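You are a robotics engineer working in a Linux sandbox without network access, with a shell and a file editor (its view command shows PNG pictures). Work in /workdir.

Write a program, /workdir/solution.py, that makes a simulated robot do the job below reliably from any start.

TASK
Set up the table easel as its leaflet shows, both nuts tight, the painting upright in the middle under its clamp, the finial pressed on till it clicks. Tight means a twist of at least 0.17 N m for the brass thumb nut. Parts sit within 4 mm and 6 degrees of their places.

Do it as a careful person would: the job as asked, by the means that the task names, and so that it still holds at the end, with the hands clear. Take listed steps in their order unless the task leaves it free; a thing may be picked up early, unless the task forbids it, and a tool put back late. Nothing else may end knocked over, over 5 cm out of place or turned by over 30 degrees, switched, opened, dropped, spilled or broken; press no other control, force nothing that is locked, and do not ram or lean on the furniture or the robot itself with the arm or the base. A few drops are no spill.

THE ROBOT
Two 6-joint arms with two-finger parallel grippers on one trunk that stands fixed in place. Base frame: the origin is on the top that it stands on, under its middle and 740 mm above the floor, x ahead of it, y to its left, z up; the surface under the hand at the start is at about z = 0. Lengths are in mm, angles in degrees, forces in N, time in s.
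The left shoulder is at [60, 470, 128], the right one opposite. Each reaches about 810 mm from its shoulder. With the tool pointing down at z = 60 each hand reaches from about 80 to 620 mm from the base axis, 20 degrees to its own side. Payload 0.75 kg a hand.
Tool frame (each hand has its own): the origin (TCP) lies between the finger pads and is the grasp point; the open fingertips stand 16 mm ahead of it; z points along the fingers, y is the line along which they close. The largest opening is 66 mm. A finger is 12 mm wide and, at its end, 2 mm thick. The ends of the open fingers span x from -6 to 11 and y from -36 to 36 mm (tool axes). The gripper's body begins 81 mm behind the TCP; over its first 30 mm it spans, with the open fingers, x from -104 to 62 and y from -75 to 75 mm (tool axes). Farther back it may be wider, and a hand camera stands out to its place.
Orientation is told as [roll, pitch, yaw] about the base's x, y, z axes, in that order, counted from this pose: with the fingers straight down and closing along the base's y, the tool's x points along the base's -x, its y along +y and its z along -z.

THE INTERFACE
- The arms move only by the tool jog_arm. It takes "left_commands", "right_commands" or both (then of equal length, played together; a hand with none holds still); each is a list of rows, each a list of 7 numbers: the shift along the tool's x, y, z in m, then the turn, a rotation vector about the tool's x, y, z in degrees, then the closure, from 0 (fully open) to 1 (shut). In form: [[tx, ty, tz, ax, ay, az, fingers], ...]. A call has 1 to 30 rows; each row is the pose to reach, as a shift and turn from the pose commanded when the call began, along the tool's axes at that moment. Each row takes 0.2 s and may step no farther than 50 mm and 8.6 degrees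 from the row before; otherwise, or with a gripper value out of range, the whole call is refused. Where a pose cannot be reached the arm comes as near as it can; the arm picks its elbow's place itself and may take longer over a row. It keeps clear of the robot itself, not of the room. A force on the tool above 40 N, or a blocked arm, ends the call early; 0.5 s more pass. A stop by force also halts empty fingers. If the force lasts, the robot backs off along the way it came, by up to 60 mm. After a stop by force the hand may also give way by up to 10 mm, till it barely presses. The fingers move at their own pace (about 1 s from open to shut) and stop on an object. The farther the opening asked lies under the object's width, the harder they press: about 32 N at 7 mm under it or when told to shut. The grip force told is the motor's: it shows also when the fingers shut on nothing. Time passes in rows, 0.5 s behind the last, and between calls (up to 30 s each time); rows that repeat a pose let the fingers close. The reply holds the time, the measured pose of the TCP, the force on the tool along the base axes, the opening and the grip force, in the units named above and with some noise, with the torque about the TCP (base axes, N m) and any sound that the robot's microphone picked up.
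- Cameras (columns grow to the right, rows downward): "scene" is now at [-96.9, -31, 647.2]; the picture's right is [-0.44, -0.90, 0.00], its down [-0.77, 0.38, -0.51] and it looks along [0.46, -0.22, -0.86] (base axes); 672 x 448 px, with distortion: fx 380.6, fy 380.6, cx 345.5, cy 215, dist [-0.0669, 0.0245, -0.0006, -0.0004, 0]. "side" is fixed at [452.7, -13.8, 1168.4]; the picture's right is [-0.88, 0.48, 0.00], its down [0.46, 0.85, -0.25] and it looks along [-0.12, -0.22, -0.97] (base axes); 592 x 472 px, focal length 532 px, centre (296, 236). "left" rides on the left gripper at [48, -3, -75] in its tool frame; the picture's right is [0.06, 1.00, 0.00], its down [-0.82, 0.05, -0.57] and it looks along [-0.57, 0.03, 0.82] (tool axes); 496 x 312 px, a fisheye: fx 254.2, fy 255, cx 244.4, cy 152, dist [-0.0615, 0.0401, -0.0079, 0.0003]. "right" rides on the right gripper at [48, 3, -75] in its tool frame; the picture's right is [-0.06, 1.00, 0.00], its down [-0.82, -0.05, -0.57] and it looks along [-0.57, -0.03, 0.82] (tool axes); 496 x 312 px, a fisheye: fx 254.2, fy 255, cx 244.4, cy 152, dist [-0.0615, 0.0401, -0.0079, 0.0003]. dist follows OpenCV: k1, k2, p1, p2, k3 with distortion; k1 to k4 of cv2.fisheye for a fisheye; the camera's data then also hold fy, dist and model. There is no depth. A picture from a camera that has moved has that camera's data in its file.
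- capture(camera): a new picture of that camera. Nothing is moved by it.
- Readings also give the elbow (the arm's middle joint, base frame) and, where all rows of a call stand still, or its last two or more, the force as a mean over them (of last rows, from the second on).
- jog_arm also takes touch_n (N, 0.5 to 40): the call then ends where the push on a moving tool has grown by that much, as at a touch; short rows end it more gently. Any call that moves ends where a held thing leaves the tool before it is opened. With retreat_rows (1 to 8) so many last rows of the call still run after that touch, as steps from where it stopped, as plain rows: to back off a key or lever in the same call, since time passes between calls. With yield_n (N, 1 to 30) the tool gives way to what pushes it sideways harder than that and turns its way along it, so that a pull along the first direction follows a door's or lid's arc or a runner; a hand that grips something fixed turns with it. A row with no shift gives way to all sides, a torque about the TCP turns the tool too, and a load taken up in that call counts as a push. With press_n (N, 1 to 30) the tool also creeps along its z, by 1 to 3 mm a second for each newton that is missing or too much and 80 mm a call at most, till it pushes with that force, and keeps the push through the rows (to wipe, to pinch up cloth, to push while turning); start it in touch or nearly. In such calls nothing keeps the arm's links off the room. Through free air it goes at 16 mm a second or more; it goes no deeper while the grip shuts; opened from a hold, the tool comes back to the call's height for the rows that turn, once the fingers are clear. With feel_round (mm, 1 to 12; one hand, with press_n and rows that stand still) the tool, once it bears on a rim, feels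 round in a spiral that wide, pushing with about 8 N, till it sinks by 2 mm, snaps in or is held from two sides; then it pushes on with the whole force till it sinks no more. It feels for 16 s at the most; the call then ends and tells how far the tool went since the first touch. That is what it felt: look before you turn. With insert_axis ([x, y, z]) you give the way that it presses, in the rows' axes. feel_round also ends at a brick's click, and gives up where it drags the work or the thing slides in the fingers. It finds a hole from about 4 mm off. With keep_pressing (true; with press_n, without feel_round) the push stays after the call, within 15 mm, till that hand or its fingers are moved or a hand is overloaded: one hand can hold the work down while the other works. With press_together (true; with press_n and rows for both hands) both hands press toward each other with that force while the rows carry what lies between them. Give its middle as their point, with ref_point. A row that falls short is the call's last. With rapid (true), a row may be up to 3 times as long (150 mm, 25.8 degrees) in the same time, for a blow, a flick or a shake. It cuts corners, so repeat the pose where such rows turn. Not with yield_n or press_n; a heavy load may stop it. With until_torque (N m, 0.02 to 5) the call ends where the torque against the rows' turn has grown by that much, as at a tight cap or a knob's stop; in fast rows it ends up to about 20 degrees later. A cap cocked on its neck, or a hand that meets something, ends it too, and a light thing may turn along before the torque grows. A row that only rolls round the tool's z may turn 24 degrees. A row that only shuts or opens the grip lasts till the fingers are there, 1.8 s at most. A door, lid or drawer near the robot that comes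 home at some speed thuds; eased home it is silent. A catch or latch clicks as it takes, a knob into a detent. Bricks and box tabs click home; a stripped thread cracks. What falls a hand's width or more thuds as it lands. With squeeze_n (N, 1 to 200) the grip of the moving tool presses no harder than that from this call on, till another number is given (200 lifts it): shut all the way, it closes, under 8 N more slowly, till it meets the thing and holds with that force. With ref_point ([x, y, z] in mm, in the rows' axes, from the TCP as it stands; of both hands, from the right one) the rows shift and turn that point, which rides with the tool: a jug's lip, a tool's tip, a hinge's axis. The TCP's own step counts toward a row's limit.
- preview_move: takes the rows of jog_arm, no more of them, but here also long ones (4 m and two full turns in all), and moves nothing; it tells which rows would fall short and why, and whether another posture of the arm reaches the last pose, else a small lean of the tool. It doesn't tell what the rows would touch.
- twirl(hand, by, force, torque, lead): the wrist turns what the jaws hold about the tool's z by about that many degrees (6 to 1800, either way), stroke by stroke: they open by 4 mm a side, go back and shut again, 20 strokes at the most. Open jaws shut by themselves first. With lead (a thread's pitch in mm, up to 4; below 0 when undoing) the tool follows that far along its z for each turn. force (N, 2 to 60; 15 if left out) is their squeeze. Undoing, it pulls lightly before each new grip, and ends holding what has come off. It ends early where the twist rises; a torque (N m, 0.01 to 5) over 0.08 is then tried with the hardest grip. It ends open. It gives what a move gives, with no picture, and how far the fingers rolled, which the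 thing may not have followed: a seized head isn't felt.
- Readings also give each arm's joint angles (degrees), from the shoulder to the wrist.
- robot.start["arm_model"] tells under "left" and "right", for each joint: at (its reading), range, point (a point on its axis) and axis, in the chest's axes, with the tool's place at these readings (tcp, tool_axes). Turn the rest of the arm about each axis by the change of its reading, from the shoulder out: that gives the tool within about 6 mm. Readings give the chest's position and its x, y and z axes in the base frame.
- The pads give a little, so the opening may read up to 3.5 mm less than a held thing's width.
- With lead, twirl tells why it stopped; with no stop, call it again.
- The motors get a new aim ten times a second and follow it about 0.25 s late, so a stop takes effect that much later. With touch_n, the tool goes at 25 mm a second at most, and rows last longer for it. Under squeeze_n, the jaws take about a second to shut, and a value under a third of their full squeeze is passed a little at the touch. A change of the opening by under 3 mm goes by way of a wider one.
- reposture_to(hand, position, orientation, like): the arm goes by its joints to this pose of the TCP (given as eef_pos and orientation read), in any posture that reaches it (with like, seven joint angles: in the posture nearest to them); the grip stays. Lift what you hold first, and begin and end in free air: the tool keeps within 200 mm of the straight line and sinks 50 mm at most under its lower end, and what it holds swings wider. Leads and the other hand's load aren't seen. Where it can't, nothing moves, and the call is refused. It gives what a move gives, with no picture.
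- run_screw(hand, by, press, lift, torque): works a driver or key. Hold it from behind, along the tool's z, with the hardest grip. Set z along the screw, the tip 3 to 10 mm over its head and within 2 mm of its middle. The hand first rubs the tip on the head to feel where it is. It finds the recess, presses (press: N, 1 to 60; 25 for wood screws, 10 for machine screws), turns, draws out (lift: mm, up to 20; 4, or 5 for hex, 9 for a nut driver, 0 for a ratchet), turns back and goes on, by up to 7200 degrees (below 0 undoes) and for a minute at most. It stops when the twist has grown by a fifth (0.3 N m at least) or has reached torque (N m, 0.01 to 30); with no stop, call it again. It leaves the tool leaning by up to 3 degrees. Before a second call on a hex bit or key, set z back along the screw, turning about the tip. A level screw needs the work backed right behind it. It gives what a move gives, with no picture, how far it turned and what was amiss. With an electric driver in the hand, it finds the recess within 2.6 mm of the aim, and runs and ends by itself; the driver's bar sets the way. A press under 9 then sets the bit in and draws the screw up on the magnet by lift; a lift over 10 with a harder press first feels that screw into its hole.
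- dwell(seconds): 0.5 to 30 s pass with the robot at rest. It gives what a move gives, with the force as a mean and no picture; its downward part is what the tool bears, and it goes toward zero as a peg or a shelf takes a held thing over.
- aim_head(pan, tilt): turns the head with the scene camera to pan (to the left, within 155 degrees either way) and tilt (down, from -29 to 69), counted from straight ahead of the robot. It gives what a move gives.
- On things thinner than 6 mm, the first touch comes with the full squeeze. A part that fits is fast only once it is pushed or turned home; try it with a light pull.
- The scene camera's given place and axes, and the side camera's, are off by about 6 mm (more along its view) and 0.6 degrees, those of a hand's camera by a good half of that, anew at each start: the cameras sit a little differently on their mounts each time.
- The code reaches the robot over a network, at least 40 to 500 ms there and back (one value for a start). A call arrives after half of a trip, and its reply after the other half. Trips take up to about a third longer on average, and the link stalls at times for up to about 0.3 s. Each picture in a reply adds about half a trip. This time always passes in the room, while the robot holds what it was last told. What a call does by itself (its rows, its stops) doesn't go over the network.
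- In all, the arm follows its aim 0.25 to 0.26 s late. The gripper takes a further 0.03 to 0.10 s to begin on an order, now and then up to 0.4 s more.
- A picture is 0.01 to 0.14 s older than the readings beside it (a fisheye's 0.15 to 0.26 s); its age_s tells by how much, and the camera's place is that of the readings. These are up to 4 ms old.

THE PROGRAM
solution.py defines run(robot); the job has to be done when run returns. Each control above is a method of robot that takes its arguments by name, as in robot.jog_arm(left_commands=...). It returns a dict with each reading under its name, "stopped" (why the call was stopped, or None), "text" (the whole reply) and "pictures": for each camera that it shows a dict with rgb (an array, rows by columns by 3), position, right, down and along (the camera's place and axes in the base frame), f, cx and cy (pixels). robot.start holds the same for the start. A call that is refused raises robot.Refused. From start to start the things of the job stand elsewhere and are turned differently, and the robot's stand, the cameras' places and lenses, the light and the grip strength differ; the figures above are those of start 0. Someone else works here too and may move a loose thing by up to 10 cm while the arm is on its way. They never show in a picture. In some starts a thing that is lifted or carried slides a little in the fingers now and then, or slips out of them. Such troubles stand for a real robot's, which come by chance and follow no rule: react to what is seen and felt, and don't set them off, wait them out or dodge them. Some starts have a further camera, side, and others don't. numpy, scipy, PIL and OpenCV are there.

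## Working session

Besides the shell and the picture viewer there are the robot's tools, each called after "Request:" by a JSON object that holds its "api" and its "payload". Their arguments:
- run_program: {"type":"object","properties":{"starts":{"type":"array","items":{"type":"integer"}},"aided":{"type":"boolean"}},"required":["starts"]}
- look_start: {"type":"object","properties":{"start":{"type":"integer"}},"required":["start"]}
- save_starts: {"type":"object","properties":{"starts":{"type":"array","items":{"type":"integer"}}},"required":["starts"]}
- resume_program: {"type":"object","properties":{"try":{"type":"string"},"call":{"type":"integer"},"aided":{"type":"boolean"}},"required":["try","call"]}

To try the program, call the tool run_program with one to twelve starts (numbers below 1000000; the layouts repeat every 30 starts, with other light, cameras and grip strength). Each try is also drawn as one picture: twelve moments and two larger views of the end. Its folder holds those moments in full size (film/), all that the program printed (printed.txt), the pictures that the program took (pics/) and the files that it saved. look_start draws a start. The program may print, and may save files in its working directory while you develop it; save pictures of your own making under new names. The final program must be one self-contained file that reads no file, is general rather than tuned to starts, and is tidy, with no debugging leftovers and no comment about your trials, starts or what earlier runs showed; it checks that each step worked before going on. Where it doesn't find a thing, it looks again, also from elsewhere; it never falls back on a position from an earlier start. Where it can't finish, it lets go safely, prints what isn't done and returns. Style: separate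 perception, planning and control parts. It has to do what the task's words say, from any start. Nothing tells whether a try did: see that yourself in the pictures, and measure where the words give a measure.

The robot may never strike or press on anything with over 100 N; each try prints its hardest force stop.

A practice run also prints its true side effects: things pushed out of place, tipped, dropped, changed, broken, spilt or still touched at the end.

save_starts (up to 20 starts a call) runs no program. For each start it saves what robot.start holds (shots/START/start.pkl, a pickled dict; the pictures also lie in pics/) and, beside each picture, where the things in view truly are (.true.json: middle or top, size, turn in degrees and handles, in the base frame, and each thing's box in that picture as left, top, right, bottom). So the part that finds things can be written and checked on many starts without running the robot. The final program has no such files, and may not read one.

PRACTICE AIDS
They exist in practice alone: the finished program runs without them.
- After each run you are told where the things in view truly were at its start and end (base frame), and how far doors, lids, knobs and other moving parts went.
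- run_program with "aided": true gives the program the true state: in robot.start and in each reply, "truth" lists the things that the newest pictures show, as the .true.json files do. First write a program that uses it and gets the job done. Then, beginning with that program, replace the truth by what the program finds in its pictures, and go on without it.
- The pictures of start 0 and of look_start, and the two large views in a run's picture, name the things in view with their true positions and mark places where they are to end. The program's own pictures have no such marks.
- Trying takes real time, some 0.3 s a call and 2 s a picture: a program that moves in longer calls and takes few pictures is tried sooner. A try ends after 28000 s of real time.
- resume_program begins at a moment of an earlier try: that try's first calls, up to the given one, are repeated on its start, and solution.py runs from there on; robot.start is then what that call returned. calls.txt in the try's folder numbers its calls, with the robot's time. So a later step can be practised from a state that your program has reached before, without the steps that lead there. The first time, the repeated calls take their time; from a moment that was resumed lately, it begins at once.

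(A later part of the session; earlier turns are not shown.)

```bash
cd /workdir && cat src/p30_vision.py src/p32_find.py
```

```text
# ----------------------------------------------------------------------------
# Perception: lenses, and the fit of a shape's edges to a picture
# ----------------------------------------------------------------------------
class View:
    """One picture with its lens. Points are given in the camera's own axes."""

    ZOOM = 2
    GAMMA = 2.2

    def __init__(self, picture, place=None, doubt=np.zeros((6, 6)), blockers=()):
        """The camera's place may be known better than it is told; doubt is its covariance."""
        self.doubt, self.blockers = doubt, list(blockers)
        self.rgb = np.asarray(picture["rgb"], np.float32)
        self.size = np.array(self.rgb.shape[1::-1])
        self.focal = np.array([picture["f"], picture.get("fy", picture["f"])], float)
        self.centre = np.array([picture["cx"], picture["cy"]], float)
        self.fisheye = picture.get("model") == "fisheye"
        self.dist = np.array(picture.get("dist", np.zeros(5)), float)
        u, _, vt = np.linalg.svd(np.array([picture["right"], picture["down"], picture["along"]], float).T)
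        self.pose = pose(picture["position"], u @ vt) if place is None else place
        red, green, blue = np.moveaxis(cv2.GaussianBlur((self.rgb / 255) ** self.GAMMA, (0, 0), 0.6), 2, 0)
        channels = np.dstack([(red + green + blue) / 3, red - blue, green - (red + blue) / 2])
        self.level = self.GAMMA * (cv2.GaussianBlur(channels[..., 0], (0, 0), 1.5) + 0.18 ** self.GAMMA)
        large = cv2.resize(channels, None, fx=self.ZOOM, fy=self.ZOOM, interpolation=cv2.INTER_CUBIC)
        self.slopes = [cv2.Sobel(large, cv2.CV_32F, i, 1 - i, scale=self.ZOOM / 8) for i in (1, 0)]

    def _fisheye_gain(self, angle):
        return np.polyval(np.r_[self.dist[3::-1], 1], angle ** 2)

    def _distort(self, x, y):
        k1, k2, p1, p2, k3 = self.dist
        r2 = np.minimum(x * x + y * y, 4.0)
        gain = 1 + r2 * (k1 + r2 * (k2 + r2 * k3))
        return x * gain + 2 * p1 * x * y + p2 * (r2 + 2 * x * x), y * gain + p1 * (r2 + 2 * y * y) + 2 * p2 * x * y

    def project(self, points):
        x, y, z = np.moveaxis(points, -1, 0)
        if self.fisheye:
            off_axis = np.maximum(np.hypot(x, y), 1e-9)
            angle = np.minimum(np.arctan2(off_axis, z), 1.4)
            scale = angle * self._fisheye_gain(angle) / off_axis
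            x, y = x * scale, y * scale
        else:
            x, y = self._distort(x / np.maximum(z, 1e-3), y / np.maximum(z, 1e-3))
        return np.stack([x, y], axis=-1) * self.focal + self.centre

    def rays(self, pixels):
        seen_x, seen_y = np.moveaxis((np.asarray(pixels, float) - self.centre) / self.focal, -1, 0)
        if self.fisheye:
            seen = angle = np.maximum(np.hypot(seen_x, seen_y), 1e-9)
            for _ in range(8):
                angle = seen / self._fisheye_gain(angle)
            return np.stack([seen_x * np.sin(angle) / seen, seen_y * np.sin(angle) / seen, np.cos(angle)], axis=-1)
        x, y = seen_x, seen_y
        for _ in range(10):
            bent_x, bent_y = self._distort(x, y)
            x, y = x + seen_x - bent_x, y + seen_y - bent_y
        return unit(np.stack([x, y, np.ones_like(x)], axis=-1))

    def shows(self, pixels, margin=3):
        inside = np.all((pixels > margin) & (pixels < self.size - 1 - margin), axis=-1)
        if self.fisheye:
            inside &= np.linalg.norm((pixels - self.centre) / self.focal, axis=-1) < 0.97
        return inside

    def colours(self, pixels):
        return sample(self.rgb, pixels)

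    def edge_strength(self, pixels, normals):
        """How sharply the colour changes across the normals, and only across them, at rows of pixels."""
        along_x, along_y = (sample(slope, (pixels + 0.5) * self.ZOOM - 0.5) for slope in self.slopes)
        nx, ny = normals[..., :1], normals[..., 1:]
        across = np.linalg.norm(along_x * nx + along_y * ny, axis=-1)
        along = np.linalg.norm(along_y * nx - along_x * ny, axis=-1)
        return np.maximum(across - 0.7 * along, 0)

    def edge_merits(self):
        """For each direction of the normal, a map of how much each pixel looks like an edge (0 to 1)."""
        along_x, along_y = (cv2.resize(slope, tuple(self.size), interpolation=cv2.INTER_AREA) for slope in self.slopes)
        xx, xy, yy = ((a * b).sum(axis=2) for a, b in ((along_x, along_x), (along_x, along_y), (along_y, along_y)))
        maps = []
        for angle in np.arange(DIRECTIONS) * np.pi / DIRECTIONS:
            cos, sin = np.float32(np.cos(angle)), np.float32(np.sin(angle))
            across = np.maximum(xx * cos * cos + 2 * xy * cos * sin + yy * sin * sin, 0)
            contrast = np.maximum(np.sqrt(across) - 0.7 * np.sqrt(np.maximum(xx + yy - across, 0)), 0) / self.level
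            maps.append(np.pad(contrast / (contrast + CLEAR_EDGE), MARGIN))
        return np.array(maps)

    def slid_merits(self, pixels, normals, extent):
        """The mean merit of edge pixels, for every slide of them all by up to extent (columns, rows)."""
        direction = np.round(np.arctan2(normals[:, 1], normals[:, 0]) * DIRECTIONS / np.pi).astype(int) % DIRECTIONS
        windows = np.lib.stride_tricks.sliding_window_view(self.edge_merits, tuple(2 * extent[::-1] + 1), axis=(1, 2))
        corner = np.clip(np.round(pixels).astype(int) + MARGIN - extent, 0, np.array(windows.shape[2:0:-1]) - 1)
        return windows[direction, corner[:, 1], corner[:, 0]].mean(axis=0)


DIRECTIONS, MARGIN = 12, 60
FAINT_EDGE, CLEAR_EDGE, SWELL = 0.018, 0.07, 0.25


def sample(image, pixels):
    """The image's values at an array of (column, row) places."""
    flat = np.asarray(pixels, np.float32).reshape(-1, 2)
    width = 4096
    grid = np.resize(flat, (len(flat) // width + 1, width, 2))
    values = cv2.remap(image, grid, None, cv2.INTER_LINEAR, borderMode=cv2.BORDER_REPLICATE)
    return values.reshape((-1,) + image.shape[2:])[:len(flat)].reshape(np.shape(pixels)[:-1] + image.shape[2:])


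def visible_edges(view, shape, frame, blockers=()):
    """Edge points, tangents and outward directions (in the shape's axes) that the view shows with the shape at frame."""
    eye = inverse(frame)[:3, 3]
    points, tangents, outward = shape.edges(eye)
    pixels = view.project(apply(frame, points))
    keep = np.flatnonzero(view.shows(pixels) & (np.linalg.norm(np.cross(tangents, unit(eye - points)), axis=1) > 0.06))
    lifted = (points + 0.15 * outward)[keep]
    hidden = shape.hides(lifted, eye)
    for other, other_frame in blockers:
        relative = inverse(other_frame) @ frame
        hidden |= other.hides(apply(relative, lifted), apply(relative, eye))
    keep = keep[~hidden]
    keep = keep[np.sort(np.unique(np.round(pixels[keep]) @ (1, 4096), return_index=True)[1])]
    return points[keep], tangents[keep], outward[keep]


def edge_pixels(view, frames, points, tangents):
    """Where edge points lie in the picture, and the normals there; for one frame or a stack of them."""
    rotation, position = np.swapaxes(frames[..., :3, :3], -1, -2), frames[..., None, :3, 3]
    pixels = view.project(points @ rotation + position)
    along = unit(view.project((points + 0.2 * tangents) @ rotation + position) - pixels)
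    return pixels, np.stack([-along[..., 1], along[..., 0]], axis=-1)


def find_edges(view, pixels, normals, reach):
    """For each pixel, the offset along its normal to the likeliest edge, and that edge's clearness (0 to 1)."""
    steps = np.arange(-reach - 0.5, reach + 0.75, 0.5)
    places = pixels[:, None] + steps[:, None] * normals[:, None]
    strength = view.edge_strength(places, normals[:, None])
    before, at, after = strength[:, :-2], strength[:, 1:-1], strength[:, 2:]
    contrast = at / sample(view.level, places[:, 1:-1])
    merit = ((at >= before) & (at > after)) * np.sqrt(contrast) * np.exp(-0.5 * (steps[1:-1] / (0.7 * reach)) ** 2)
    rows, best = np.arange(len(pixels)), merit.argmax(axis=1)
    before, at, after = before[rows, best], at[rows, best], after[rows, best]
    offsets = steps[1:-1][best] + 0.25 * (after - before) / np.maximum(2 * at - before - after, 1e-6)
    clearness = np.clip((contrast[rows, best] - FAINT_EDGE) / (CLEAR_EDGE - FAINT_EDGE), 0, 1) * (merit[rows, best] > 0)
    return np.where(clearness > 0, offsets, 0), clearness


def pixel_rates(view, frame, points):
    """How points move in the picture with a twist of their shape: an array of points by 2 by 6."""
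    pixels = view.project(apply(frame, points))
    return np.stack([view.project(apply(frame @ from_twist(0.01 * twist), points)) - pixels for twist in np.eye(6)], -1) / 0.01


def edge_rates(view, frame, points, normals, outward):
    """How edge points move along their normals with a twist of their shape and, seventh, as it swells."""
    rates = np.einsum("ni,nij->nj", normals, pixel_rates(view, frame, points))
    return np.c_[rates, (rates[:, :3] * outward).sum(axis=1)]


def with_swell(covariance):
    """The information of a prior on a shape's twist and on how much fatter it shows than it is."""
    information = np.pad(np.linalg.inv(covariance), (0, 1))
    information[6, 6] = SWELL ** -2
    return information


def spreads(*sigmas):
    return np.diag(np.square(np.array(sigmas, float)))


def carried(covariance, frame):
    """A twist's covariance, told anew for a frame that rides along and lies at frame."""
    back = frame[:3, :3].T
    lever = np.cross(np.eye(3), frame[:3, 3]).T * np.pi / 180
    adjoint = np.block([[back, back @ lever], [np.zeros((3, 3)), back]])
    return adjoint @ covariance @ adjoint.T


ROUGH, NUDGED, STEADY = spreads(10, 10, 0.3, 0.2, 0.2, 7), spreads(6, 6, 0.1, 0.05, 0.05, 4), spreads(1, 1, 0.1, 0.05, 0.05, 0.4)
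PLAY, STUCK = spreads(0.7, 0.7, 0.4, 1.2, 1.2, 1.5), spreads(1, 1, 9, 2, 2, 2)
GRIP, SLIP = spreads(0.9, 0.5, 0.7, 1.5, 2.5, 1.5), spreads(3, 0.6, 4, 1.5, 5, 1.5)
"""Covariances: of the base, seen from afar, maybe pushed, or left alone; of a part on the easel, seated or maybe not;
and of one in the fingers, as taken or maybe slipped, told in the tool's axes at the pinch."""


class Fit(collections.namedtuple("Fit", "frame covariance share count")):
    """A frame with its covariance, and the share and count of the edge points that were matched there."""

    @property
    def evidence(self):
        """How many more points were matched than a wrong fit may match by chance."""
        return self.count * (1 - 0.5 / max(self.share, 0.1))


def fit_shape(view, shape, guess, covariance, blockers=(), start=None, reaches=(5, 3.5, 2.5, 2, 1.5)):
    """Lays the shape's edges on the picture's. The guess and its covariance weigh in as prior knowledge."""
    prior = with_swell(covariance)
    frame = guess if start is None else start
    information, matched = prior, np.zeros(1)
    for reach in reaches:
        points, tangents, outward = visible_edges(view, shape, frame, blockers)
        if len(points) < 8:
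            return Fit(guess, covariance, 0.0, 0)
        pixels, normals = edge_pixels(view, frame, points, tangents)
        offsets, clearness = find_edges(view, pixels, normals, reach)
        rates = edge_rates(view, frame, points, normals, outward)
        away = np.r_[to_twist(inverse(guess) @ frame), 0]
        change = np.zeros(7)
        for softness in np.array([0.7, 0.45, 0.3, 0.3]) * reach:
            weights = clearness / (1 + ((offsets - rates @ change) / softness) ** 2) ** 2
            information = prior + rates.T @ (rates * weights[:, None])
            change = np.linalg.solve(information, rates.T @ (weights * offsets) - prior @ away)
        frame = frame @ from_twist(change[:6])
        matched = (clearness > 0.1) & (np.abs(offsets - rates @ change) < 0.8)
    return Fit(frame, np.linalg.inv(information)[:6, :6], matched.mean(), int(matched.sum()))


def search_shape(view, shape, guess, covariance, blockers=(), tries=3):
    """Like fit_shape, for a guess that may be far off: first slides the edges over the picture, in steps along
    the doubt that changes their pattern the most."""
    points, tangents, _ = visible_edges(view, shape, guess, blockers)
    if len(points) < 8:
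        return Fit(guess, covariance, 0.0, 0)
    every = max(1, len(points) // 150)
    points, tangents = points[::every], tangents[::every]
    root = np.linalg.cholesky(covariance)
    rates = pixel_rates(view, guess, points) @ root
    slide_rates = rates.mean(axis=0)
    _, gains, doubts = np.linalg.svd((rates - slide_rates).reshape(-1, 6) / np.sqrt(len(points)), full_matrices=False)
    scatter = slide_rates @ doubts[1:].T @ doubts[1:] @ slide_rates.T + np.eye(2)
    extent = np.minimum(np.ceil(3 * np.sqrt(np.diag(scatter))), MARGIN).astype(int)
    slides = np.stack(np.meshgrid(*(np.arange(-side, side + 1) for side in extent)), axis=-1).reshape(-1, 2)
    distances = np.einsum("ni,ij,nj->n", slides, np.linalg.inv(scatter), slides)
    twist_for_slide = root @ doubts[1:].T @ doubts[1:] @ slide_rates.T @ np.linalg.inv(scatter)
    count = min(int(2.7 * gains[0] / 1.3), 25)
    starts = []
    for amount in np.arange(-count, count + 1) * 2.7 / (count + 0.5):
        frame = guess @ from_twist(amount * root @ doubts[0])
        pixels, normals = edge_pixels(view, frame, points, tangents)
        scores = view.slid_merits(pixels, normals, extent).ravel() * np.exp(-0.012 * (distances + amount ** 2))
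        for _ in range(tries):
            best = scores.argmax()
            starts.append((scores[best], frame, pixels.mean(axis=0) + slides[best], twist_for_slide @ slides[best]))
            scores = scores * (np.abs(slides - slides[best]).max(axis=1) > 3)
    fits = [fit_shape(view, shape, guess, covariance, blockers, reaches=(3, 2.5, 2, 1.5))]
    for _, frame, aim, twist in sorted(starts, key=lambda start: -start[0])[:tries]:
        frame = moved(frame, guess[:3, :3] @ twist[:3]) @ pose(rotation=turn(twist[3:]))
        centre = apply(frame, points.mean(axis=0))
        miss = aim - view.project(apply(frame, points)).mean(axis=0)
        frame = moved(frame, view.rays(view.project(centre) + miss) * np.linalg.norm(centre) - centre)
        fits.append(fit_shape(view, shape, guess, covariance, blockers, frame))
    prior = np.linalg.inv(covariance)
    aways = [to_twist(inverse(guess) @ fit.frame) for fit in fits]
    return max(zip(fits, aways), key=lambda pair: pair[0].evidence - 0.3 * pair[1] @ prior @ pair[1])[0]


def locate(view, kind, frame, doubt, others=(), tries=3, rides_along=False):
    """Searches for a part about a frame in the room, with the other things in the way; the fit is told in the room."""
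    to_camera = inverse(view.pose)
    guess = to_camera @ frame
    blockers = view.blockers + [(other.kind.shape, to_camera @ other.frame) for other in others]
    fit = search_shape(view, kind.shape, guess, doubt if rides_along else doubt + carried(view.doubt, guess), blockers, tries)
    return fit._replace(frame=view.pose @ fit.frame)


def doubt_left(view, kind, frame, doubt, blockers, point):
    """The variances along a part's axes that would stay for a point of it if the view showed the part at frame."""
    points, tangents, outward = visible_edges(view, kind.shape, frame, blockers)
    rates = edge_rates(view, frame, points, edge_pixels(view, frame, points, tangents)[1], outward)
    return np.diag(carried(np.linalg.inv(with_swell(doubt) + 0.5 * rates.T @ rates)[:6, :6], pose(point)))[:3]
# ----------------------------------------------------------------------------
# Perception: finding things anywhere in a picture, by colour and outline
# ----------------------------------------------------------------------------
TABLE = np.array([(-20.0, 700.0), (-660.0, 280.0)])
COLOURS = {"light wood": ((0.09, 0.36), (-0.56, -0.15), (-0.85, 2)), "dark wood": ((0.12, 0.7), (-0.6, -0.04), (-2.6, -0.35)),
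           "brass": ((0.03, 0.4), (-3, -0.48), (-1.6, 2)), "green": ((-0.4, -0.055), (-0.3, -0.04), (-1.3, 0.3)),
           "painted": ((-1, -0.035), (-1.5, 0.2), (-1.2, 2)), "white": ((-0.05, 0.08), (-0.15, 0.03), (0.09, 2)),
           "red": ((0.28, 3), (-0.22, 0.3), (-2, 2)), "blue": ((-2, 0.1), (-0.05, 3), (-2.5, -0.12))}
"""The ranges of log(red / green), log(blue / green) and log(green), counted from the table's grey."""

Find = collections.namedtuple("Find", "merit frame")


def table_grid(spacing, limits=TABLE):
    xs, ys = np.meshgrid(*(np.arange(low, high, spacing) for low, high in limits))
    return np.c_[xs.ravel(), ys.ravel(), np.zeros(xs.size)]


@functools.cache
def probes(kind):
    """Points well within a part for each of its colours, and points that span its outline."""
    chance, inner = np.random.default_rng(0), collections.defaultdict(list)
    for solid, colour in zip(kind.shape.solids, kind.colours):
        points = apply(solid.frame, chance.uniform(*solid.bounds, size=(400, 3)))
        depth = min(1.5, np.ptp(solid.bounds, axis=0).min() / 4)
        points = points[(solid.distance(points) < -depth) & kind.shape.contains(points)]
        inner[colour].extend(points[:int(np.ptp(solid.bounds, axis=0).prod() ** (1 / 3) * 3) + 1])
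    hull = kind.shape.points[ConvexHull(kind.shape.points).vertices]
    return ({colour: chance.permutation(points)[:48] for colour, points in inner.items()}, chance.permutation(hull)[:32])


class Finder:
    """Looks for things in a view, apart from what is known to show in it."""

    def __init__(self, view, hiding=Bulk()):
        self.view, self.to_camera, self.known, self.maps = view, inverse(view.pose), [], {}
        self.free = view.shows(np.dstack(np.meshgrid(*map(np.arange, view.size))), 1).astype(np.float32)
        self.cover(Bulk.joined([hiding, *(shape.bulk.at(view.pose @ frame) for shape, frame in view.blockers)]))
        red, green, blue = np.moveaxis(np.log(cv2.GaussianBlur(view.rgb, (0, 0), 0.7) + 8), 2, 0)
        tones = np.dstack([red - green, blue - green, green])
        pixels = self.pixels(table_grid(12))
        table = sample(tones, pixels[view.shows(pixels)])
        table = table[(table[:, 2] > np.log(70)) & (np.abs(table[:, :2]).max(axis=1) < 0.18)]
        self.tones = tones - (np.median(table, axis=0) if len(table) else np.float32([0, 0, 4.9]))
        burnt = self.tones[red > np.log(250)]
        self.tones[red > np.log(250), 0] = np.maximum(burnt[:, 0], np.minimum(-0.8 * burnt[:, 1], 0.2))

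    def pixels(self, points):
        return self.view.project(apply(self.to_camera, points))

    def cover(self, bulk):
        corners = np.array(list(itertools.product(np.linspace(-1, 1, 3), repeat=3)))
        for frame, half in zip(bulk.frames, bulk.halves):
            pixels = self.pixels(apply(frame, corners * half))
            if self.view.shows(pixels).any():
                outline = cv2.convexHull(np.clip(pixels, -2000, 2000).round().astype(np.int32))
                cv2.fillConvexPoly(self.free, outline, 0.0)

    def add(self, *things):
        self.known += things
        self.cover(Bulk.joined(thing.bulk.grown(12 if thing.kind is LEAFLET else 2) for thing in things))

    def shown(self, kind, frame, others):
        """The pixels of those points within a part that are in view and that no other thing hides, and their share."""
        points = apply(self.to_camera @ frame, next(iter(probes(kind)[0].values())))
        pixels = self.view.project(points)
        is_shown = self.view.shows(pixels)
        for shape, place in self.view.blockers + [(other.kind.shape, self.to_camera @ other.frame) for other in others]:
            is_shown &= ~shape.hides(apply(inverse(place), points), inverse(place)[:3, 3])
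        return pixels[is_shown], is_shown.mean()

    def colour_share(self, kind, frame, others):
        pixels, share = self.shown(kind, frame, others)
        return sample(self.likeness(kind.colours[0]), pixels).mean() if share else 0.0

    def likeness(self, colour):
        """A map of how much each pixel has the colour (0 to 1)."""
        if colour not in self.maps and colour == "printed":
            paper = cv2.morphologyEx(self.tones[..., 2], cv2.MORPH_CLOSE, np.ones((9, 9)))
            ink = cv2.GaussianBlur(np.minimum(paper - self.tones[..., 2], 0.3), (0, 0), 3)
            ink = cv2.morphologyEx(ink, cv2.MORPH_CLOSE, np.ones((15, 15)))
            self.maps[colour] = np.clip(np.minimum(ink / 0.04 - 0.5, paper / 0.1 + 1.5), 0, 1)
        if colour not in self.maps:
            low, high = np.float32(COLOURS[colour]).T
            within = np.minimum(self.tones - low, high - self.tones) / np.float32([0.04, 0.06, 0.12])
            self.maps[colour] = np.clip(within.min(axis=2) + 0.5, 0, 1)
        return self.maps[colour]

    def share(self, colour, pixels):
        """For rows of pixels, how much of the free ones have the colour, and how much of them is free."""
        free = sample(self.free, pixels)
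        return (sample(self.likeness(colour), pixels) * free).sum(axis=1) / (free.sum(axis=1) + 1), free.mean(axis=1)

    def colour_merits(self, kind, frame, shifts):
        """For shifts of a frame: how much more a part there would have its colour within its outline than round it."""
        inner, hull = probes(kind)
        merits = np.zeros(len(shifts))
        for colour, points in inner.items():
            share, free = self.share(colour, self.pixels(shifts[:, None] + apply(frame, points)))
            merits += share * np.minimum(2 * free, 0.7 + 0.3 * free) / len(inner)
        likely = np.flatnonzero(merits > 0.25)
        if len(likely):
            angles = np.arange(16) * np.pi / 8
            ways = np.c_[np.cos(angles), np.sin(angles)]
            pixels = self.pixels(shifts[likely, None] + apply(frame, hull))
            rim = np.take_along_axis(pixels, (pixels @ ways.T).argmax(axis=1)[..., None], axis=1) + 3.5 * ways
            rim = np.concatenate([rim + share * (np.roll(rim, 1, axis=1) - rim) for share in (0.2, 0.5, 0.8)], axis=1)
            merits[likely] -= 0.8 * self.share(kind.colours[0], rim)[0]
        return merits

    def guesses(self, kind, rests, limits):
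        """Frames of a part that rests on the table in one of some poses, by colour alone, the best first."""
        colour, points = next(iter(probes(kind)[0].items()))
        near, found = cv2.blur(self.likeness(colour) * self.free, (9, 9)), []
        grid = table_grid(2 + min(np.prod(np.sort(kind.shape.high - kind.shape.low)[:2]) ** 0.5 / 8, 10), limits)
        pixels = functools.cache(lambda height: self.pixels(grid + height * Z))
        for rest in rests:
            middle = apply(rest, points.mean(axis=0))
            spots = grid[sample(near, pixels(round(middle[2]))) > 0.04] - middle * (1, 1, 0)
            merits = self.colour_merits(kind, rest, spots)
            found += [Find(merits[index], moved(rest, spots[index])) for index in np.argsort(-merits)[:60]]
        return sorted((find for find in found if find.merit > 0.2), key=lambda find: -find.merit)

    def verified(self, kind, frame):
        """The fit of a part's edges about a frame, with the merit of edges and colour together."""
        doubt = lying_doubt(frame, 3 + kind.shape.radius / 15, 5)
        fit = locate(self.view, kind, frame, doubt, self.known, 3 + int(kind.shape.radius / 40), rides_along=True)
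        return Find(min(fit.share, fit.count / 16) + self.colour_merits(kind, fit.frame, np.zeros((1, 3)))[0], fit.frame)

    def find(self, kind, rests, limits=TABLE):
        """The best fit of a part in one of its resting poses."""
        tried, best = [], Find(0.0, None)
        for guess in self.guesses(kind, rests, limits):
            if len(tried) > 4 + len(rests) / 12 or guess.merit + 1.15 < best.merit:
                break
            if not any(is_alike(kind, guess.frame, other) for other in tried):
                tried.append(guess.frame)
                best = max(best, self.verified(kind, guess.frame), key=lambda find: find.merit)
        return best


def upright_poses(kind):
    return [spin(Z, yaw) for yaw in np.arange(0, kind.symmetry or 1, 15 if kind.shape.radius < 40 else 7.5)]


def tumbled_poses(kind):
    """The poses of a part that rests on the table on a side or on its top, with its middle over the origin."""
    poses = []
    for rest in kind.rests:
        rest = moved(rest, -apply(rest, kind.shape.centre) * (1, 1, 0) - kind.shape.bulk.at(rest).lowest() * Z)
        is_round = abs(rest[2, 2]) > 0.9 and not kind.symmetry
        poses += [spin(Z, yaw) @ rest for yaw in np.arange(0, 1 if is_round else 360, 15 if kind.shape.radius < 40 else 7.5)]
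    return poses


def lying_doubt(frame, across, yaw):
    """The covariance of a part that rests on the table in whatever pose, told in its own axes."""
    return carried(spreads(across, across, 0.3, 0.2, 0.2, yaw), pose(rotation=frame))


def is_alike(kind, frame, other):
    """Whether a part would show about the same at two frames."""
    away = np.linalg.norm(apply(frame, kind.shape.centre) - apply(other, kind.shape.centre))
    return away < 8 + kind.shape.radius / 10 and any(np.trace(frame[:3, :3].T @ (other @ like)[:3, :3]) > 2.7
                                                    for like in kind.turns)


def find_side_wall(finder):
    """The shaded line where the wall at the robot's right meets the table, as the x axis of a frame."""
    frames = [lying(250, y, yaw) for y, yaw in itertools.product(np.arange(-720.0, -550, 2), np.arange(-6, 6.1, 0.5))]
    points = np.array([apply(frame, np.linspace(-200, 300, 60)[:, None] * X) for frame in frames])
    table, wall = (finder.pixels(points + aside * Y) for aside in (7, -7))
    free = np.prod([sample(finder.free, pixels) * finder.view.shows(pixels) for pixels in (table, wall)], axis=0)
    steps = np.minimum(np.abs(sample(finder.tones, table) - sample(finder.tones, wall)).sum(axis=2), 0.3)
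    merits = (steps * free).sum(axis=1) / (free.sum(axis=1) + 20) / 0.3
    return frames[merits.argmax()]
```

```bash
cd /workdir && cat src/p35_calib.py src/p37_room.py src/p50_arm.py
```

```text
# ----------------------------------------------------------------------------
# Perception: what an arm's joint readings and its camera's mount are off by
# ----------------------------------------------------------------------------
MOUNT_DOUBT = spreads(4, 4, 7, 0.3, 0.3, 0.3)
POSE_NOISE = spreads(0.45, 0.45, 0.45, 0.1, 0.1, 0.1)


def whitener(covariance):
    return np.linalg.inv(np.linalg.cholesky(covariance))


class Calibration:
    """Fits the joints' offsets, the camera's mount and the base's place on the table to sightings of the base."""

    def __init__(self, side, base, base_sigmas):
        self.side, self.rough_base = side, base
        self.sigmas = np.array([0.6, 0.6, 0.6, 3, 3, 3, *np.sqrt(np.diag(MOUNT_DOUBT)), *base_sigmas])
        self.state, self.covariance = np.zeros(15), spreads(*self.sigmas)
        self.sightings, self.fingers = [], None

    def unpacked(self, state):
        return state[:6], NOMINAL_MOUNT[self.side] @ from_twist(state[6:12]), self.rough_base @ lying(*state[12:])

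    def base_in_camera(self, state, reading):
        offsets, mount, base = self.unpacked(state)
        return inverse(tool_at(self.side, reading + offsets) @ mount) @ base

    def expected(self, reading):
        """Where the camera should see the base at these joint readings, and the covariance of that."""
        frame = self.base_in_camera(self.state, reading)
        rates = np.array([to_twist(inverse(frame) @ self.base_in_camera(self.state + 0.01 * step, reading)) / 0.01
                          for step in np.eye(15)]).T
        return frame, rates @ self.covariance @ rates.T + carried(POSE_NOISE, frame)

    def residuals(self, state):
        parts = [state / self.sigmas]
        for reading, frame, weight in self.sightings:
            parts.append(weight @ to_twist(inverse(frame) @ self.base_in_camera(state, reading)))
        if self.fingers:
            miss = to_twist(inverse(self.unpacked(state)[1] @ self.fingers.frame))
            parts.append(whitener(self.fingers.covariance) @ miss)
        return np.concatenate(parts)

    def add(self, view, reading, others):
        """Takes up a picture made with open fingers; tells whether the base showed in it."""
        tool = inverse(NOMINAL_MOUNT[self.side])
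        fingers = search_shape(view, OPEN_FINGERS, tool, carried(MOUNT_DOUBT, tool), tries=6)
        if fingers.share > (self.fingers.share if self.fingers else 0.6):
            self.fingers = fingers
            self.solve()
        guess, doubt = self.expected(reading)
        _, mount, base = self.unpacked(self.state)
        blockers = finger_blockers(mount, FULL_OPENING)
        blockers += [(other.kind.shape, guess @ inverse(base) @ other.frame) for other in others]
        fit = search_shape(view, BASE.shape, guess, 2 * doubt + spreads(1, 1, 1, 0.3, 0.3, 0.3), blockers, tries=8)
        if fit.share < 0.62 or fit.count < 120:
            return False
        self.sightings.append((reading, fit.frame, whitener(fit.covariance + carried(POSE_NOISE, fit.frame))))
        self.solve()
        return True

    def solve(self):
        result = least_squares(self.residuals, self.state, loss="soft_l1", f_scale=2.5, xtol=1e-4)
        self.state, self.covariance = result.x, np.linalg.inv(result.jac.T @ result.jac)
# ----------------------------------------------------------------------------
# Perception: what stands where
# ----------------------------------------------------------------------------
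OTHER_KIT = Bulk.of([(150, 700), (290, 700), (0, 85)], [(350, 700), (245, 290), (0, 85)])
FIXTURES = Bulk.joined([Bulk.of([(720, 900), (-900, 900), (0, 1200)], [(-50, 50), (-50, 50), (0, 35)],
                                [(-150, 26), (-40, 40), (0, 900)], [(-200, 20), (-130, 110), (560, 900)]),
                        OTHER_KIT, *(PEDESTAL_BULK.at(pose(shoulder)) for shoulder in SHOULDER.values())])
"""The back wall, the head with its pole and foot, the other kit's end of the table, and the arms' pedestals."""
WALL_FOOT = Wires([[(x, 0, 0), (x + 100, 0, 0)] for x in range(-200, 300, 100)])


class Room:
    """The fixtures, the things on the table, and by their names the parts of the easel as far as it is built."""

    FOUND = 1.25

    def __init__(self):
        self.things, self.easel, self.mistakes = [], {}, []
        self.wall, self.wall_margin = lying(250, -680, 0), 25.0

    @property
    def fixtures(self):
        return Bulk.joined([FIXTURES, Bulk.of([(-900, 700), (-300, self.wall_margin), (0, 1200)]).at(self.wall)])

    def others(self, *but):
        return [thing for thing in self.things if thing not in but]

    def of_kind(self, kind):
        return [thing for thing in self.things if thing.kind is kind]

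    def missing(self):
        """The kinds of the kit's parts whose place isn't known, large ones first."""
        wanted = collections.Counter(step.kind for step in STEPS) - collections.Counter(thing.kind for thing in self.things)
        return sorted(wanted.elements(), key=lambda kind: -np.prod(kind.shape.high - kind.shape.low))

    def empty_holes(self):
        """The frames of the rack's wide holes that nothing stands in."""
        holes = [rack.frame @ place for rack in self.of_kind(RACK) for kind, place in CONTENTS[RACK] if kind is POST]
        return [hole for hole in holes if all(np.linalg.norm(thing.frame[:3, 3] - hole[:3, 3]) > 20 for thing in self.things
                                              if thing.kind.grasps)]

    def move(self, thing, frame):
        """Notes a thing's new frame; what stands in or on it goes along."""
        for rider in self.things:
            if rider.holder is thing:
                rider.frame = frame @ inverse(thing.frame) @ rider.frame
        thing.frame = frame

    def shift_all(self, offset):
        """Corrects all that was seen from the head by the same offset, and tells it."""
        self.wall = moved(self.wall, offset)
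        for thing in self.things:
            thing.frame = moved(thing.frame, offset)
        return offset

    def note(self, finder, kind, frame, holder=None):
        thing = Thing(kind, frame, holder)
        self.things.append(thing)
        finder.add(thing)
        return thing

    def attach(self, thing, step):
        """Notes that a part is on the easel."""
        thing.step, thing.holder = step, self.easel["base"]
        self.easel[step.name] = thing

    def forget(self, thing):
        """Notes that a part isn't where it was thought to be."""
        self.things.remove(thing)
        self.mistakes.append(thing)
        if thing.step:
            del self.easel[thing.step.name]

    def doubt(self, place, radius):
        """Notes that what stands on the table round a place has to be looked at anew."""
        for thing in self.things:
            if thing.holder is None and np.linalg.norm(thing.frame[:2, 3] - place[:2]) < radius + thing.kind.shape.radius:
                thing.is_rough = thing.kind is not LEAFLET

    def furnish(self, finder):
        """Finds the base, the rack, the painting on its stand and the leaflet; tells whether all are known now."""
        facing = [spin(Z, yaw) for yaw in range(-130, -49, 5)]
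        for kind, looks, poses in ((BASE, BASE, upright_poses(BASE)), (RACK, FULL_RACK, upright_poses(FULL_RACK)),
                                   (STAND, FULL_STAND, facing), (LEAFLET, LEAFLET, facing)):
            found = Find(0.0, None) if self.of_kind(kind) else finder.find(looks, poses)
            if found.merit > self.FOUND - 0.15:
                thing = self.note(finder, kind, found.frame)
                for part, place in CONTENTS.get(kind, ()):
                    self.note(finder, part, found.frame @ place, thing)
                if kind is BASE:
                    self.easel["base"], thing.step = thing, BASE_STEP
        return all(self.of_kind(kind) for kind in (BASE, RACK, STAND, LEAFLET))

    def search(self, finder, may_lie=False):
        """Notes the missing parts that show, upright or maybe tumbled. A find counts less where one was mistaken before."""
        for kind in self.missing():
            found = finder.find(kind, upright_poses(kind))
            if may_lie:
                tumbled = finder.find(kind, tumbled_poses(kind))
                found = tumbled if tumbled.merit > found.merit + 0.05 else found
            if found.merit > self.FOUND:
                mistakes = sum(thing.kind is kind and is_alike(kind, thing.frame, found.frame) for thing in self.mistakes)
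                if found.merit - 0.15 * mistakes > self.FOUND:
                    self.note(finder, kind, found.frame)

    def confirm(self, finder, thing, is_near=False):
        """Measures a thing anew in a hand's view; tells whether it showed about where it was thought to be."""
        doubt = lying_doubt(thing.frame, *((2, 2) if is_near else (10, 7) if thing.is_rough else (5, 4)))
        yaws = MISTAKABLE.get(thing.kind, (0,)) if thing.is_rough and thing.frame[2, 2] > 0.9 else (0,)
        fit = max((locate(finder.view, thing.kind, thing.frame @ spin(Z, yaw), doubt, self.others(thing), 6) for yaw in yaws),
                  key=lambda fit: fit.evidence)
        colour = finder.colour_share(thing.kind, fit.frame, self.others(thing))
        if fit.count < 12 or fit.share < 0.66 - 0.36 * colour or colour < 0.2 and fit.count < 35:
            return False
        self.move(thing, fit.frame)
        thing.is_rough = False
        return True

    def follow(self, finder, thing):
        """Finds the base, the rack or the stand anew, as it may have been pushed aside with what it holds."""
        finder = Finder(finder.view, OTHER_KIT)
        finder.add(*(other for other in self.others(thing) if other.holder is not thing))
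        looks = FULL_STAND if any(other.holder is thing for other in self.of_kind(PAINTING)) and thing.kind is STAND else thing.kind
        found = finder.find(looks, [spin(Z, yaw_of(thing.frame) + yaw) for yaw in range(-40, 41, 5)],
                            thing.frame[:2, 3:] + (-140, 140))
        if found.merit > self.FOUND:
            self.move(thing, found.frame)
            self.confirm(finder, thing)

    def refresh(self, finder):
        """Measures the things in doubt that a hand's view shows well; forgets loose parts that are gone."""
        for thing in [thing for thing in self.things if thing.is_rough]:
            is_shown = finder.shown(thing.kind, thing.frame, self.others(thing))[1] > (0.8 if thing.kind.grasps else 0.25)
            if is_shown and not self.confirm(finder, thing):
                if thing.kind in (BASE, RACK, STAND):
                    self.follow(finder, thing)
                elif thing.kind.grasps and thing.holder is None:
                    self.forget(thing)

    def measure_wall(self, view):
        """Measures the side wall's foot more closely, if that hasn't been done and the view shows it."""
        if self.wall_margin < 10:
            return
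        to_camera = inverse(view.pose)
        blockers = view.blockers + [(thing.kind.shape, to_camera @ thing.frame) for thing in self.things]
        fit = search_shape(view, WALL_FOOT, to_camera @ self.wall, spreads(0.1, 15, 0.1, 0.1, 0.1, 1), blockers)
        if fit.share > 0.8 and fit.count > 50:
            self.wall, self.wall_margin = view.pose @ fit.frame, 8.0

    def measure_base(self, view, doubt):
        """Finds the base anew in a picture, and with it all that stands on it; tells whether it showed.
        If much of it should have shown and didn't, it is in doubt."""
        base = self.easel["base"]
        fit = locate(view, BASE, lying(*base.frame[:2, 3], yaw_of(base.frame)), doubt, self.others(base))
        if fit.share < 0.55 or fit.count < 60:
            base.is_rough |= 0 < fit.share < 0.4 and fit.count / fit.share > 200
            return False
        self.move(base, fit.frame)
        base.is_rough = False
        return True
# ----------------------------------------------------------------------------
# Control: one arm, led in joint space against its sag and friction
# ----------------------------------------------------------------------------
class Setback(Exception):
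    """Something didn't go as planned; the step may be tried anew."""


class Interrupted(Setback):
    """A move was ended by the robot itself: a force, a block, or a held thing that left the fingers."""


class Arm:
    """Joint angles and poses are the true ones here: the readings with the calibrated offsets added."""

    ROWS_PER_CALL = 30

    def __init__(self, robot, side):
        self.robot, self.side = robot, side
        self.offsets, self.mount, self.is_calibrated = np.zeros(6), NOMINAL_MOUNT[side], False
        self.trim, self.guard_error = np.zeros((2, 6)), -1.0
        self.closure, self.heard = 0.0, ""
        self.held = self.in_hand = self.as_taken = self.width = self.last_view = None
        self.read(robot.start)
        self.lose_aim()

    @property
    def joints(self):
        return self.reading + self.offsets

    @property
    def tool(self):
        return tool_at(self.side, self.joints)

    @property
    def load(self):
        """The bulk of the fingers and of what they hold, in the tool's axes."""
        held = [self.held.kind.shape.bulk.at(self.in_hand)] if self.held else []
        return Bulk.joined([fingers_bulk(self.opening), *held])

    @property
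    def bulk(self):
        return Bulk.joined(arm_bulks(self.side, self.joints, self.load))

    @property
    def has_hold(self):
        """Whether the shut fingers stand as far apart as the part that they are to hold is wide."""
        return -4.5 < self.opening - self.width < 2

    @property
    def has_clicked(self):
        return "snap" in self.heard or "click" in self.heard

    def read(self, reply):
        """Takes up a reply; the joint angles are sharpened with the finer readings of the tool's pose."""
        self.reply = reply
        self.heard += " ".join(line for line in reply["text"].splitlines() if line.startswith("heard"))
        angles = np.delete(reply[self.side + "_joint angles"], 2) * JOINT_SIGNS[self.side]
        rotation = Rotation.from_euler("xyz", reply[self.side + "_orientation"], degrees=True).as_matrix()
        told = pose(reply[self.side + "_eef_pos"], rotation @ POINTING_DOWN[:3, :3])
        rates = joint_rates(self.side, angles)
        miss = difference(told, tool_at(self.side, angles))
        self.reading = angles + np.linalg.solve(rates.T @ rates + 1.5 * np.eye(6), rates.T @ miss)
        self.opening = float(reply[self.side + "_opening"])
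        self.twist = -np.dot(reply[self.side + "_wrist_torque"], told[:3, 2])
        if self.held:
            self.held.frame = self.tool @ self.in_hand

    def hold(self, thing, in_hand):
        self.held, self.in_hand, self.as_taken = thing, in_hand, in_hand

    def lose_aim(self):
        """Notes that the pose which the robot counts as commanded is known only roughly."""
        self.aim, self.knows_aim = tool_at(self.side, self.reading), False

    def regain_aim(self):
        """In free air, tells the robot anew to stand where it stands."""
        if not self.knows_aim:
            aim = self.aim_for(self.joints, np.zeros(6))
            angles = Rotation.from_matrix(aim[:3, :3] @ POINTING_DOWN[:3, :3].T).as_euler("xyz", degrees=True)
            like = np.insert(self.reading * JOINT_SIGNS[self.side], 2, 0)
            with contextlib.suppress(self.robot.Refused):
                self.read(self.robot.reposture_to(hand=self.side, position=aim[:3, 3].tolist(),
                                                  orientation=angles.tolist(), like=like.tolist()))
                self.aim, self.knows_aim = aim, True

    def commands(self, aims):
        twists = [to_twist(inverse(self.aim) @ aim) for aim in aims]
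        return {self.side + "_commands": [[*map(float, twist[:3] / 1000), *map(float, twist[3:]), self.closure]
                                          for twist in twists]}

    def may_reach(self, *tools):
        """Whether the robot would let the tool go through poses nearby."""
        aims = [self.aim_for(joints_for(self.side, tool), np.zeros(6)) for tool in tools]
        return "fall short" not in self.robot.preview_move(**self.commands(aims))["text"]

    def shun(self, tool):
        """Takes up that the robot didn't let the tool go to a pose, maybe for being too near the pedestal."""
        gap = guard_gap(self.side, tool_at(self.side, joints_for(self.side, tool) - self.offsets))
        if gap < self.guard_error + 15:
            self.guard_error = min(gap - 1, self.guard_error + 5)

    def jog(self, aims, **options):
        """Plays poses as the robot reckons them."""
        for first in range(0, len(aims), self.ROWS_PER_CALL):
            part = aims[first:first + self.ROWS_PER_CALL]
            self.read(self.robot.jog_arm(**self.commands(part), **options))
            self.aim = part[-1]
            if self.reply["stopped"]:
                self.lose_aim()
                raise Interrupted(self.reply["stopped"])

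    def aim_for(self, joints, heading):
        sag, friction = sag_and_friction(self.side, joints)
        trim = self.trim[0] * (1 - heading) / 2 + self.trim[1] * (1 + heading) / 2
        return tool_at(self.side, joints - self.offsets - sag + friction * heading + trim)

    def follow(self, path, is_free=True):
        """Leads the joints through the path, a row for each; in free air it learns from where they end."""
        heading, aims = np.zeros(6), []
        for before, joints in zip([self.joints, *path], path):
            heading = np.clip(heading + (joints - before) / 0.12, -1, 1)
            aims.append(self.aim_for(joints, heading))
        aims.append(self.aim_for(path[-1], 0.4 * heading))
        self.jog(within_row_limits(self.aim, aims))
        if is_free and self.knows_aim:
            miss = np.clip(path[-1] - self.joints, -0.5, 0.5)
            self.trim += 0.5 * miss * np.array([np.maximum(-heading, 0.3), np.maximum(heading, 0.3)])

    def move(self, *tools, pace=12.0, is_free=True):
        """Goes through the poses on straight lines, by pace mm a row."""
        path = []
        for start, end in zip([self.tool, *tools], tools):
            step = difference(end, start)
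            count = int(max(np.linalg.norm(step[:3]), 4 * np.linalg.norm(step[3:])) / pace) + 1
            path += [joints_for(self.side, blend(start, end, (i + 1) / count)) for i in range(count)]
        if any(joints is None for joints in path):
            raise Setback("a move leads out of reach")
        self.follow(path, is_free)

    def travel(self, route, pace=40.0):
        """Goes through postures, starting and ending gently."""
        marks = np.r_[0, np.cumsum([sweep(self.side, a, b) + 1e-3 for a, b in zip(route, route[1:])])]
        count = int(marks[-1] / pace) + 3
        speeds = np.minimum(np.minimum(np.arange(count), np.arange(count)[::-1]) + 1, 3)
        stations = np.union1d(marks[-1] * np.cumsum(speeds)[:-1] / speeds.sum(), marks[1:])
        self.follow(list(np.array([np.interp(stations, marks, joint) for joint in np.transpose(route)]).T))

    def miss(self, frame, in_hand=np.eye(4)):
        """By how much something that rides in the hand is off a frame, along that frame's axes."""
        return to_twist(inverse(frame) @ self.tool @ in_hand)

    def settle(self, frame, in_hand=np.eye(4), tolerance=0.4, pace=12.0):
        """Brings something that rides in the hand to a frame, closely so across that frame's z."""
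        for _ in range(6):
            self.move(frame @ inverse(in_hand), pace=pace)
            miss = self.miss(frame, in_hand)
            if np.hypot(*miss[:2]) < tolerance and abs(miss[2]) < 1 + tolerance:
                break

    def push(self, line, height, mouth=np.eye(4), pace=1.7):
        """Moves a frame on the held part to a height on a line's z, where it may meet something; tells where it got to."""
        self.move(line @ shift(z=height) @ inverse(self.in_hand @ mouth), pace=pace, is_free=False)
        return self.miss(line, self.in_hand @ mouth)

    def roll(self, angle, **options):
        """Turns the wrist alone."""
        count = int(abs(angle) / 23) + 1
        self.jog([self.aim @ spin(Z, angle * (i + 1) / count) for i in range(count)], **options)

    def set_opening(self, opening):
        """The fingers go there during the next move."""
        self.closure = float(np.clip(1 - opening / FULL_OPENING, 0, 1))

    def open_to(self, opening):
        self.set_opening(opening)
        self.jog([self.aim] * 2)

    def look(self):
        view = View(self.robot.capture(camera=self.side)["pictures"][self.side], self.tool @ self.mount, POSE_NOISE * 2,
                    finger_blockers(self.mount, self.opening))
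        self.last_view = view
        return view


def within_row_limits(start, aims):
    """The poses, with others put between where a step is more than a row may take."""
    result = []
    for before, aim in zip([start, *aims], aims):
        step = difference(aim, before)
        count = int(max(np.linalg.norm(step[:3]) / 46, np.linalg.norm(step[3:]) / 8)) + 1
        result += [blend(before, aim, (i + 1) / count) for i in range(count)]
    return result
```

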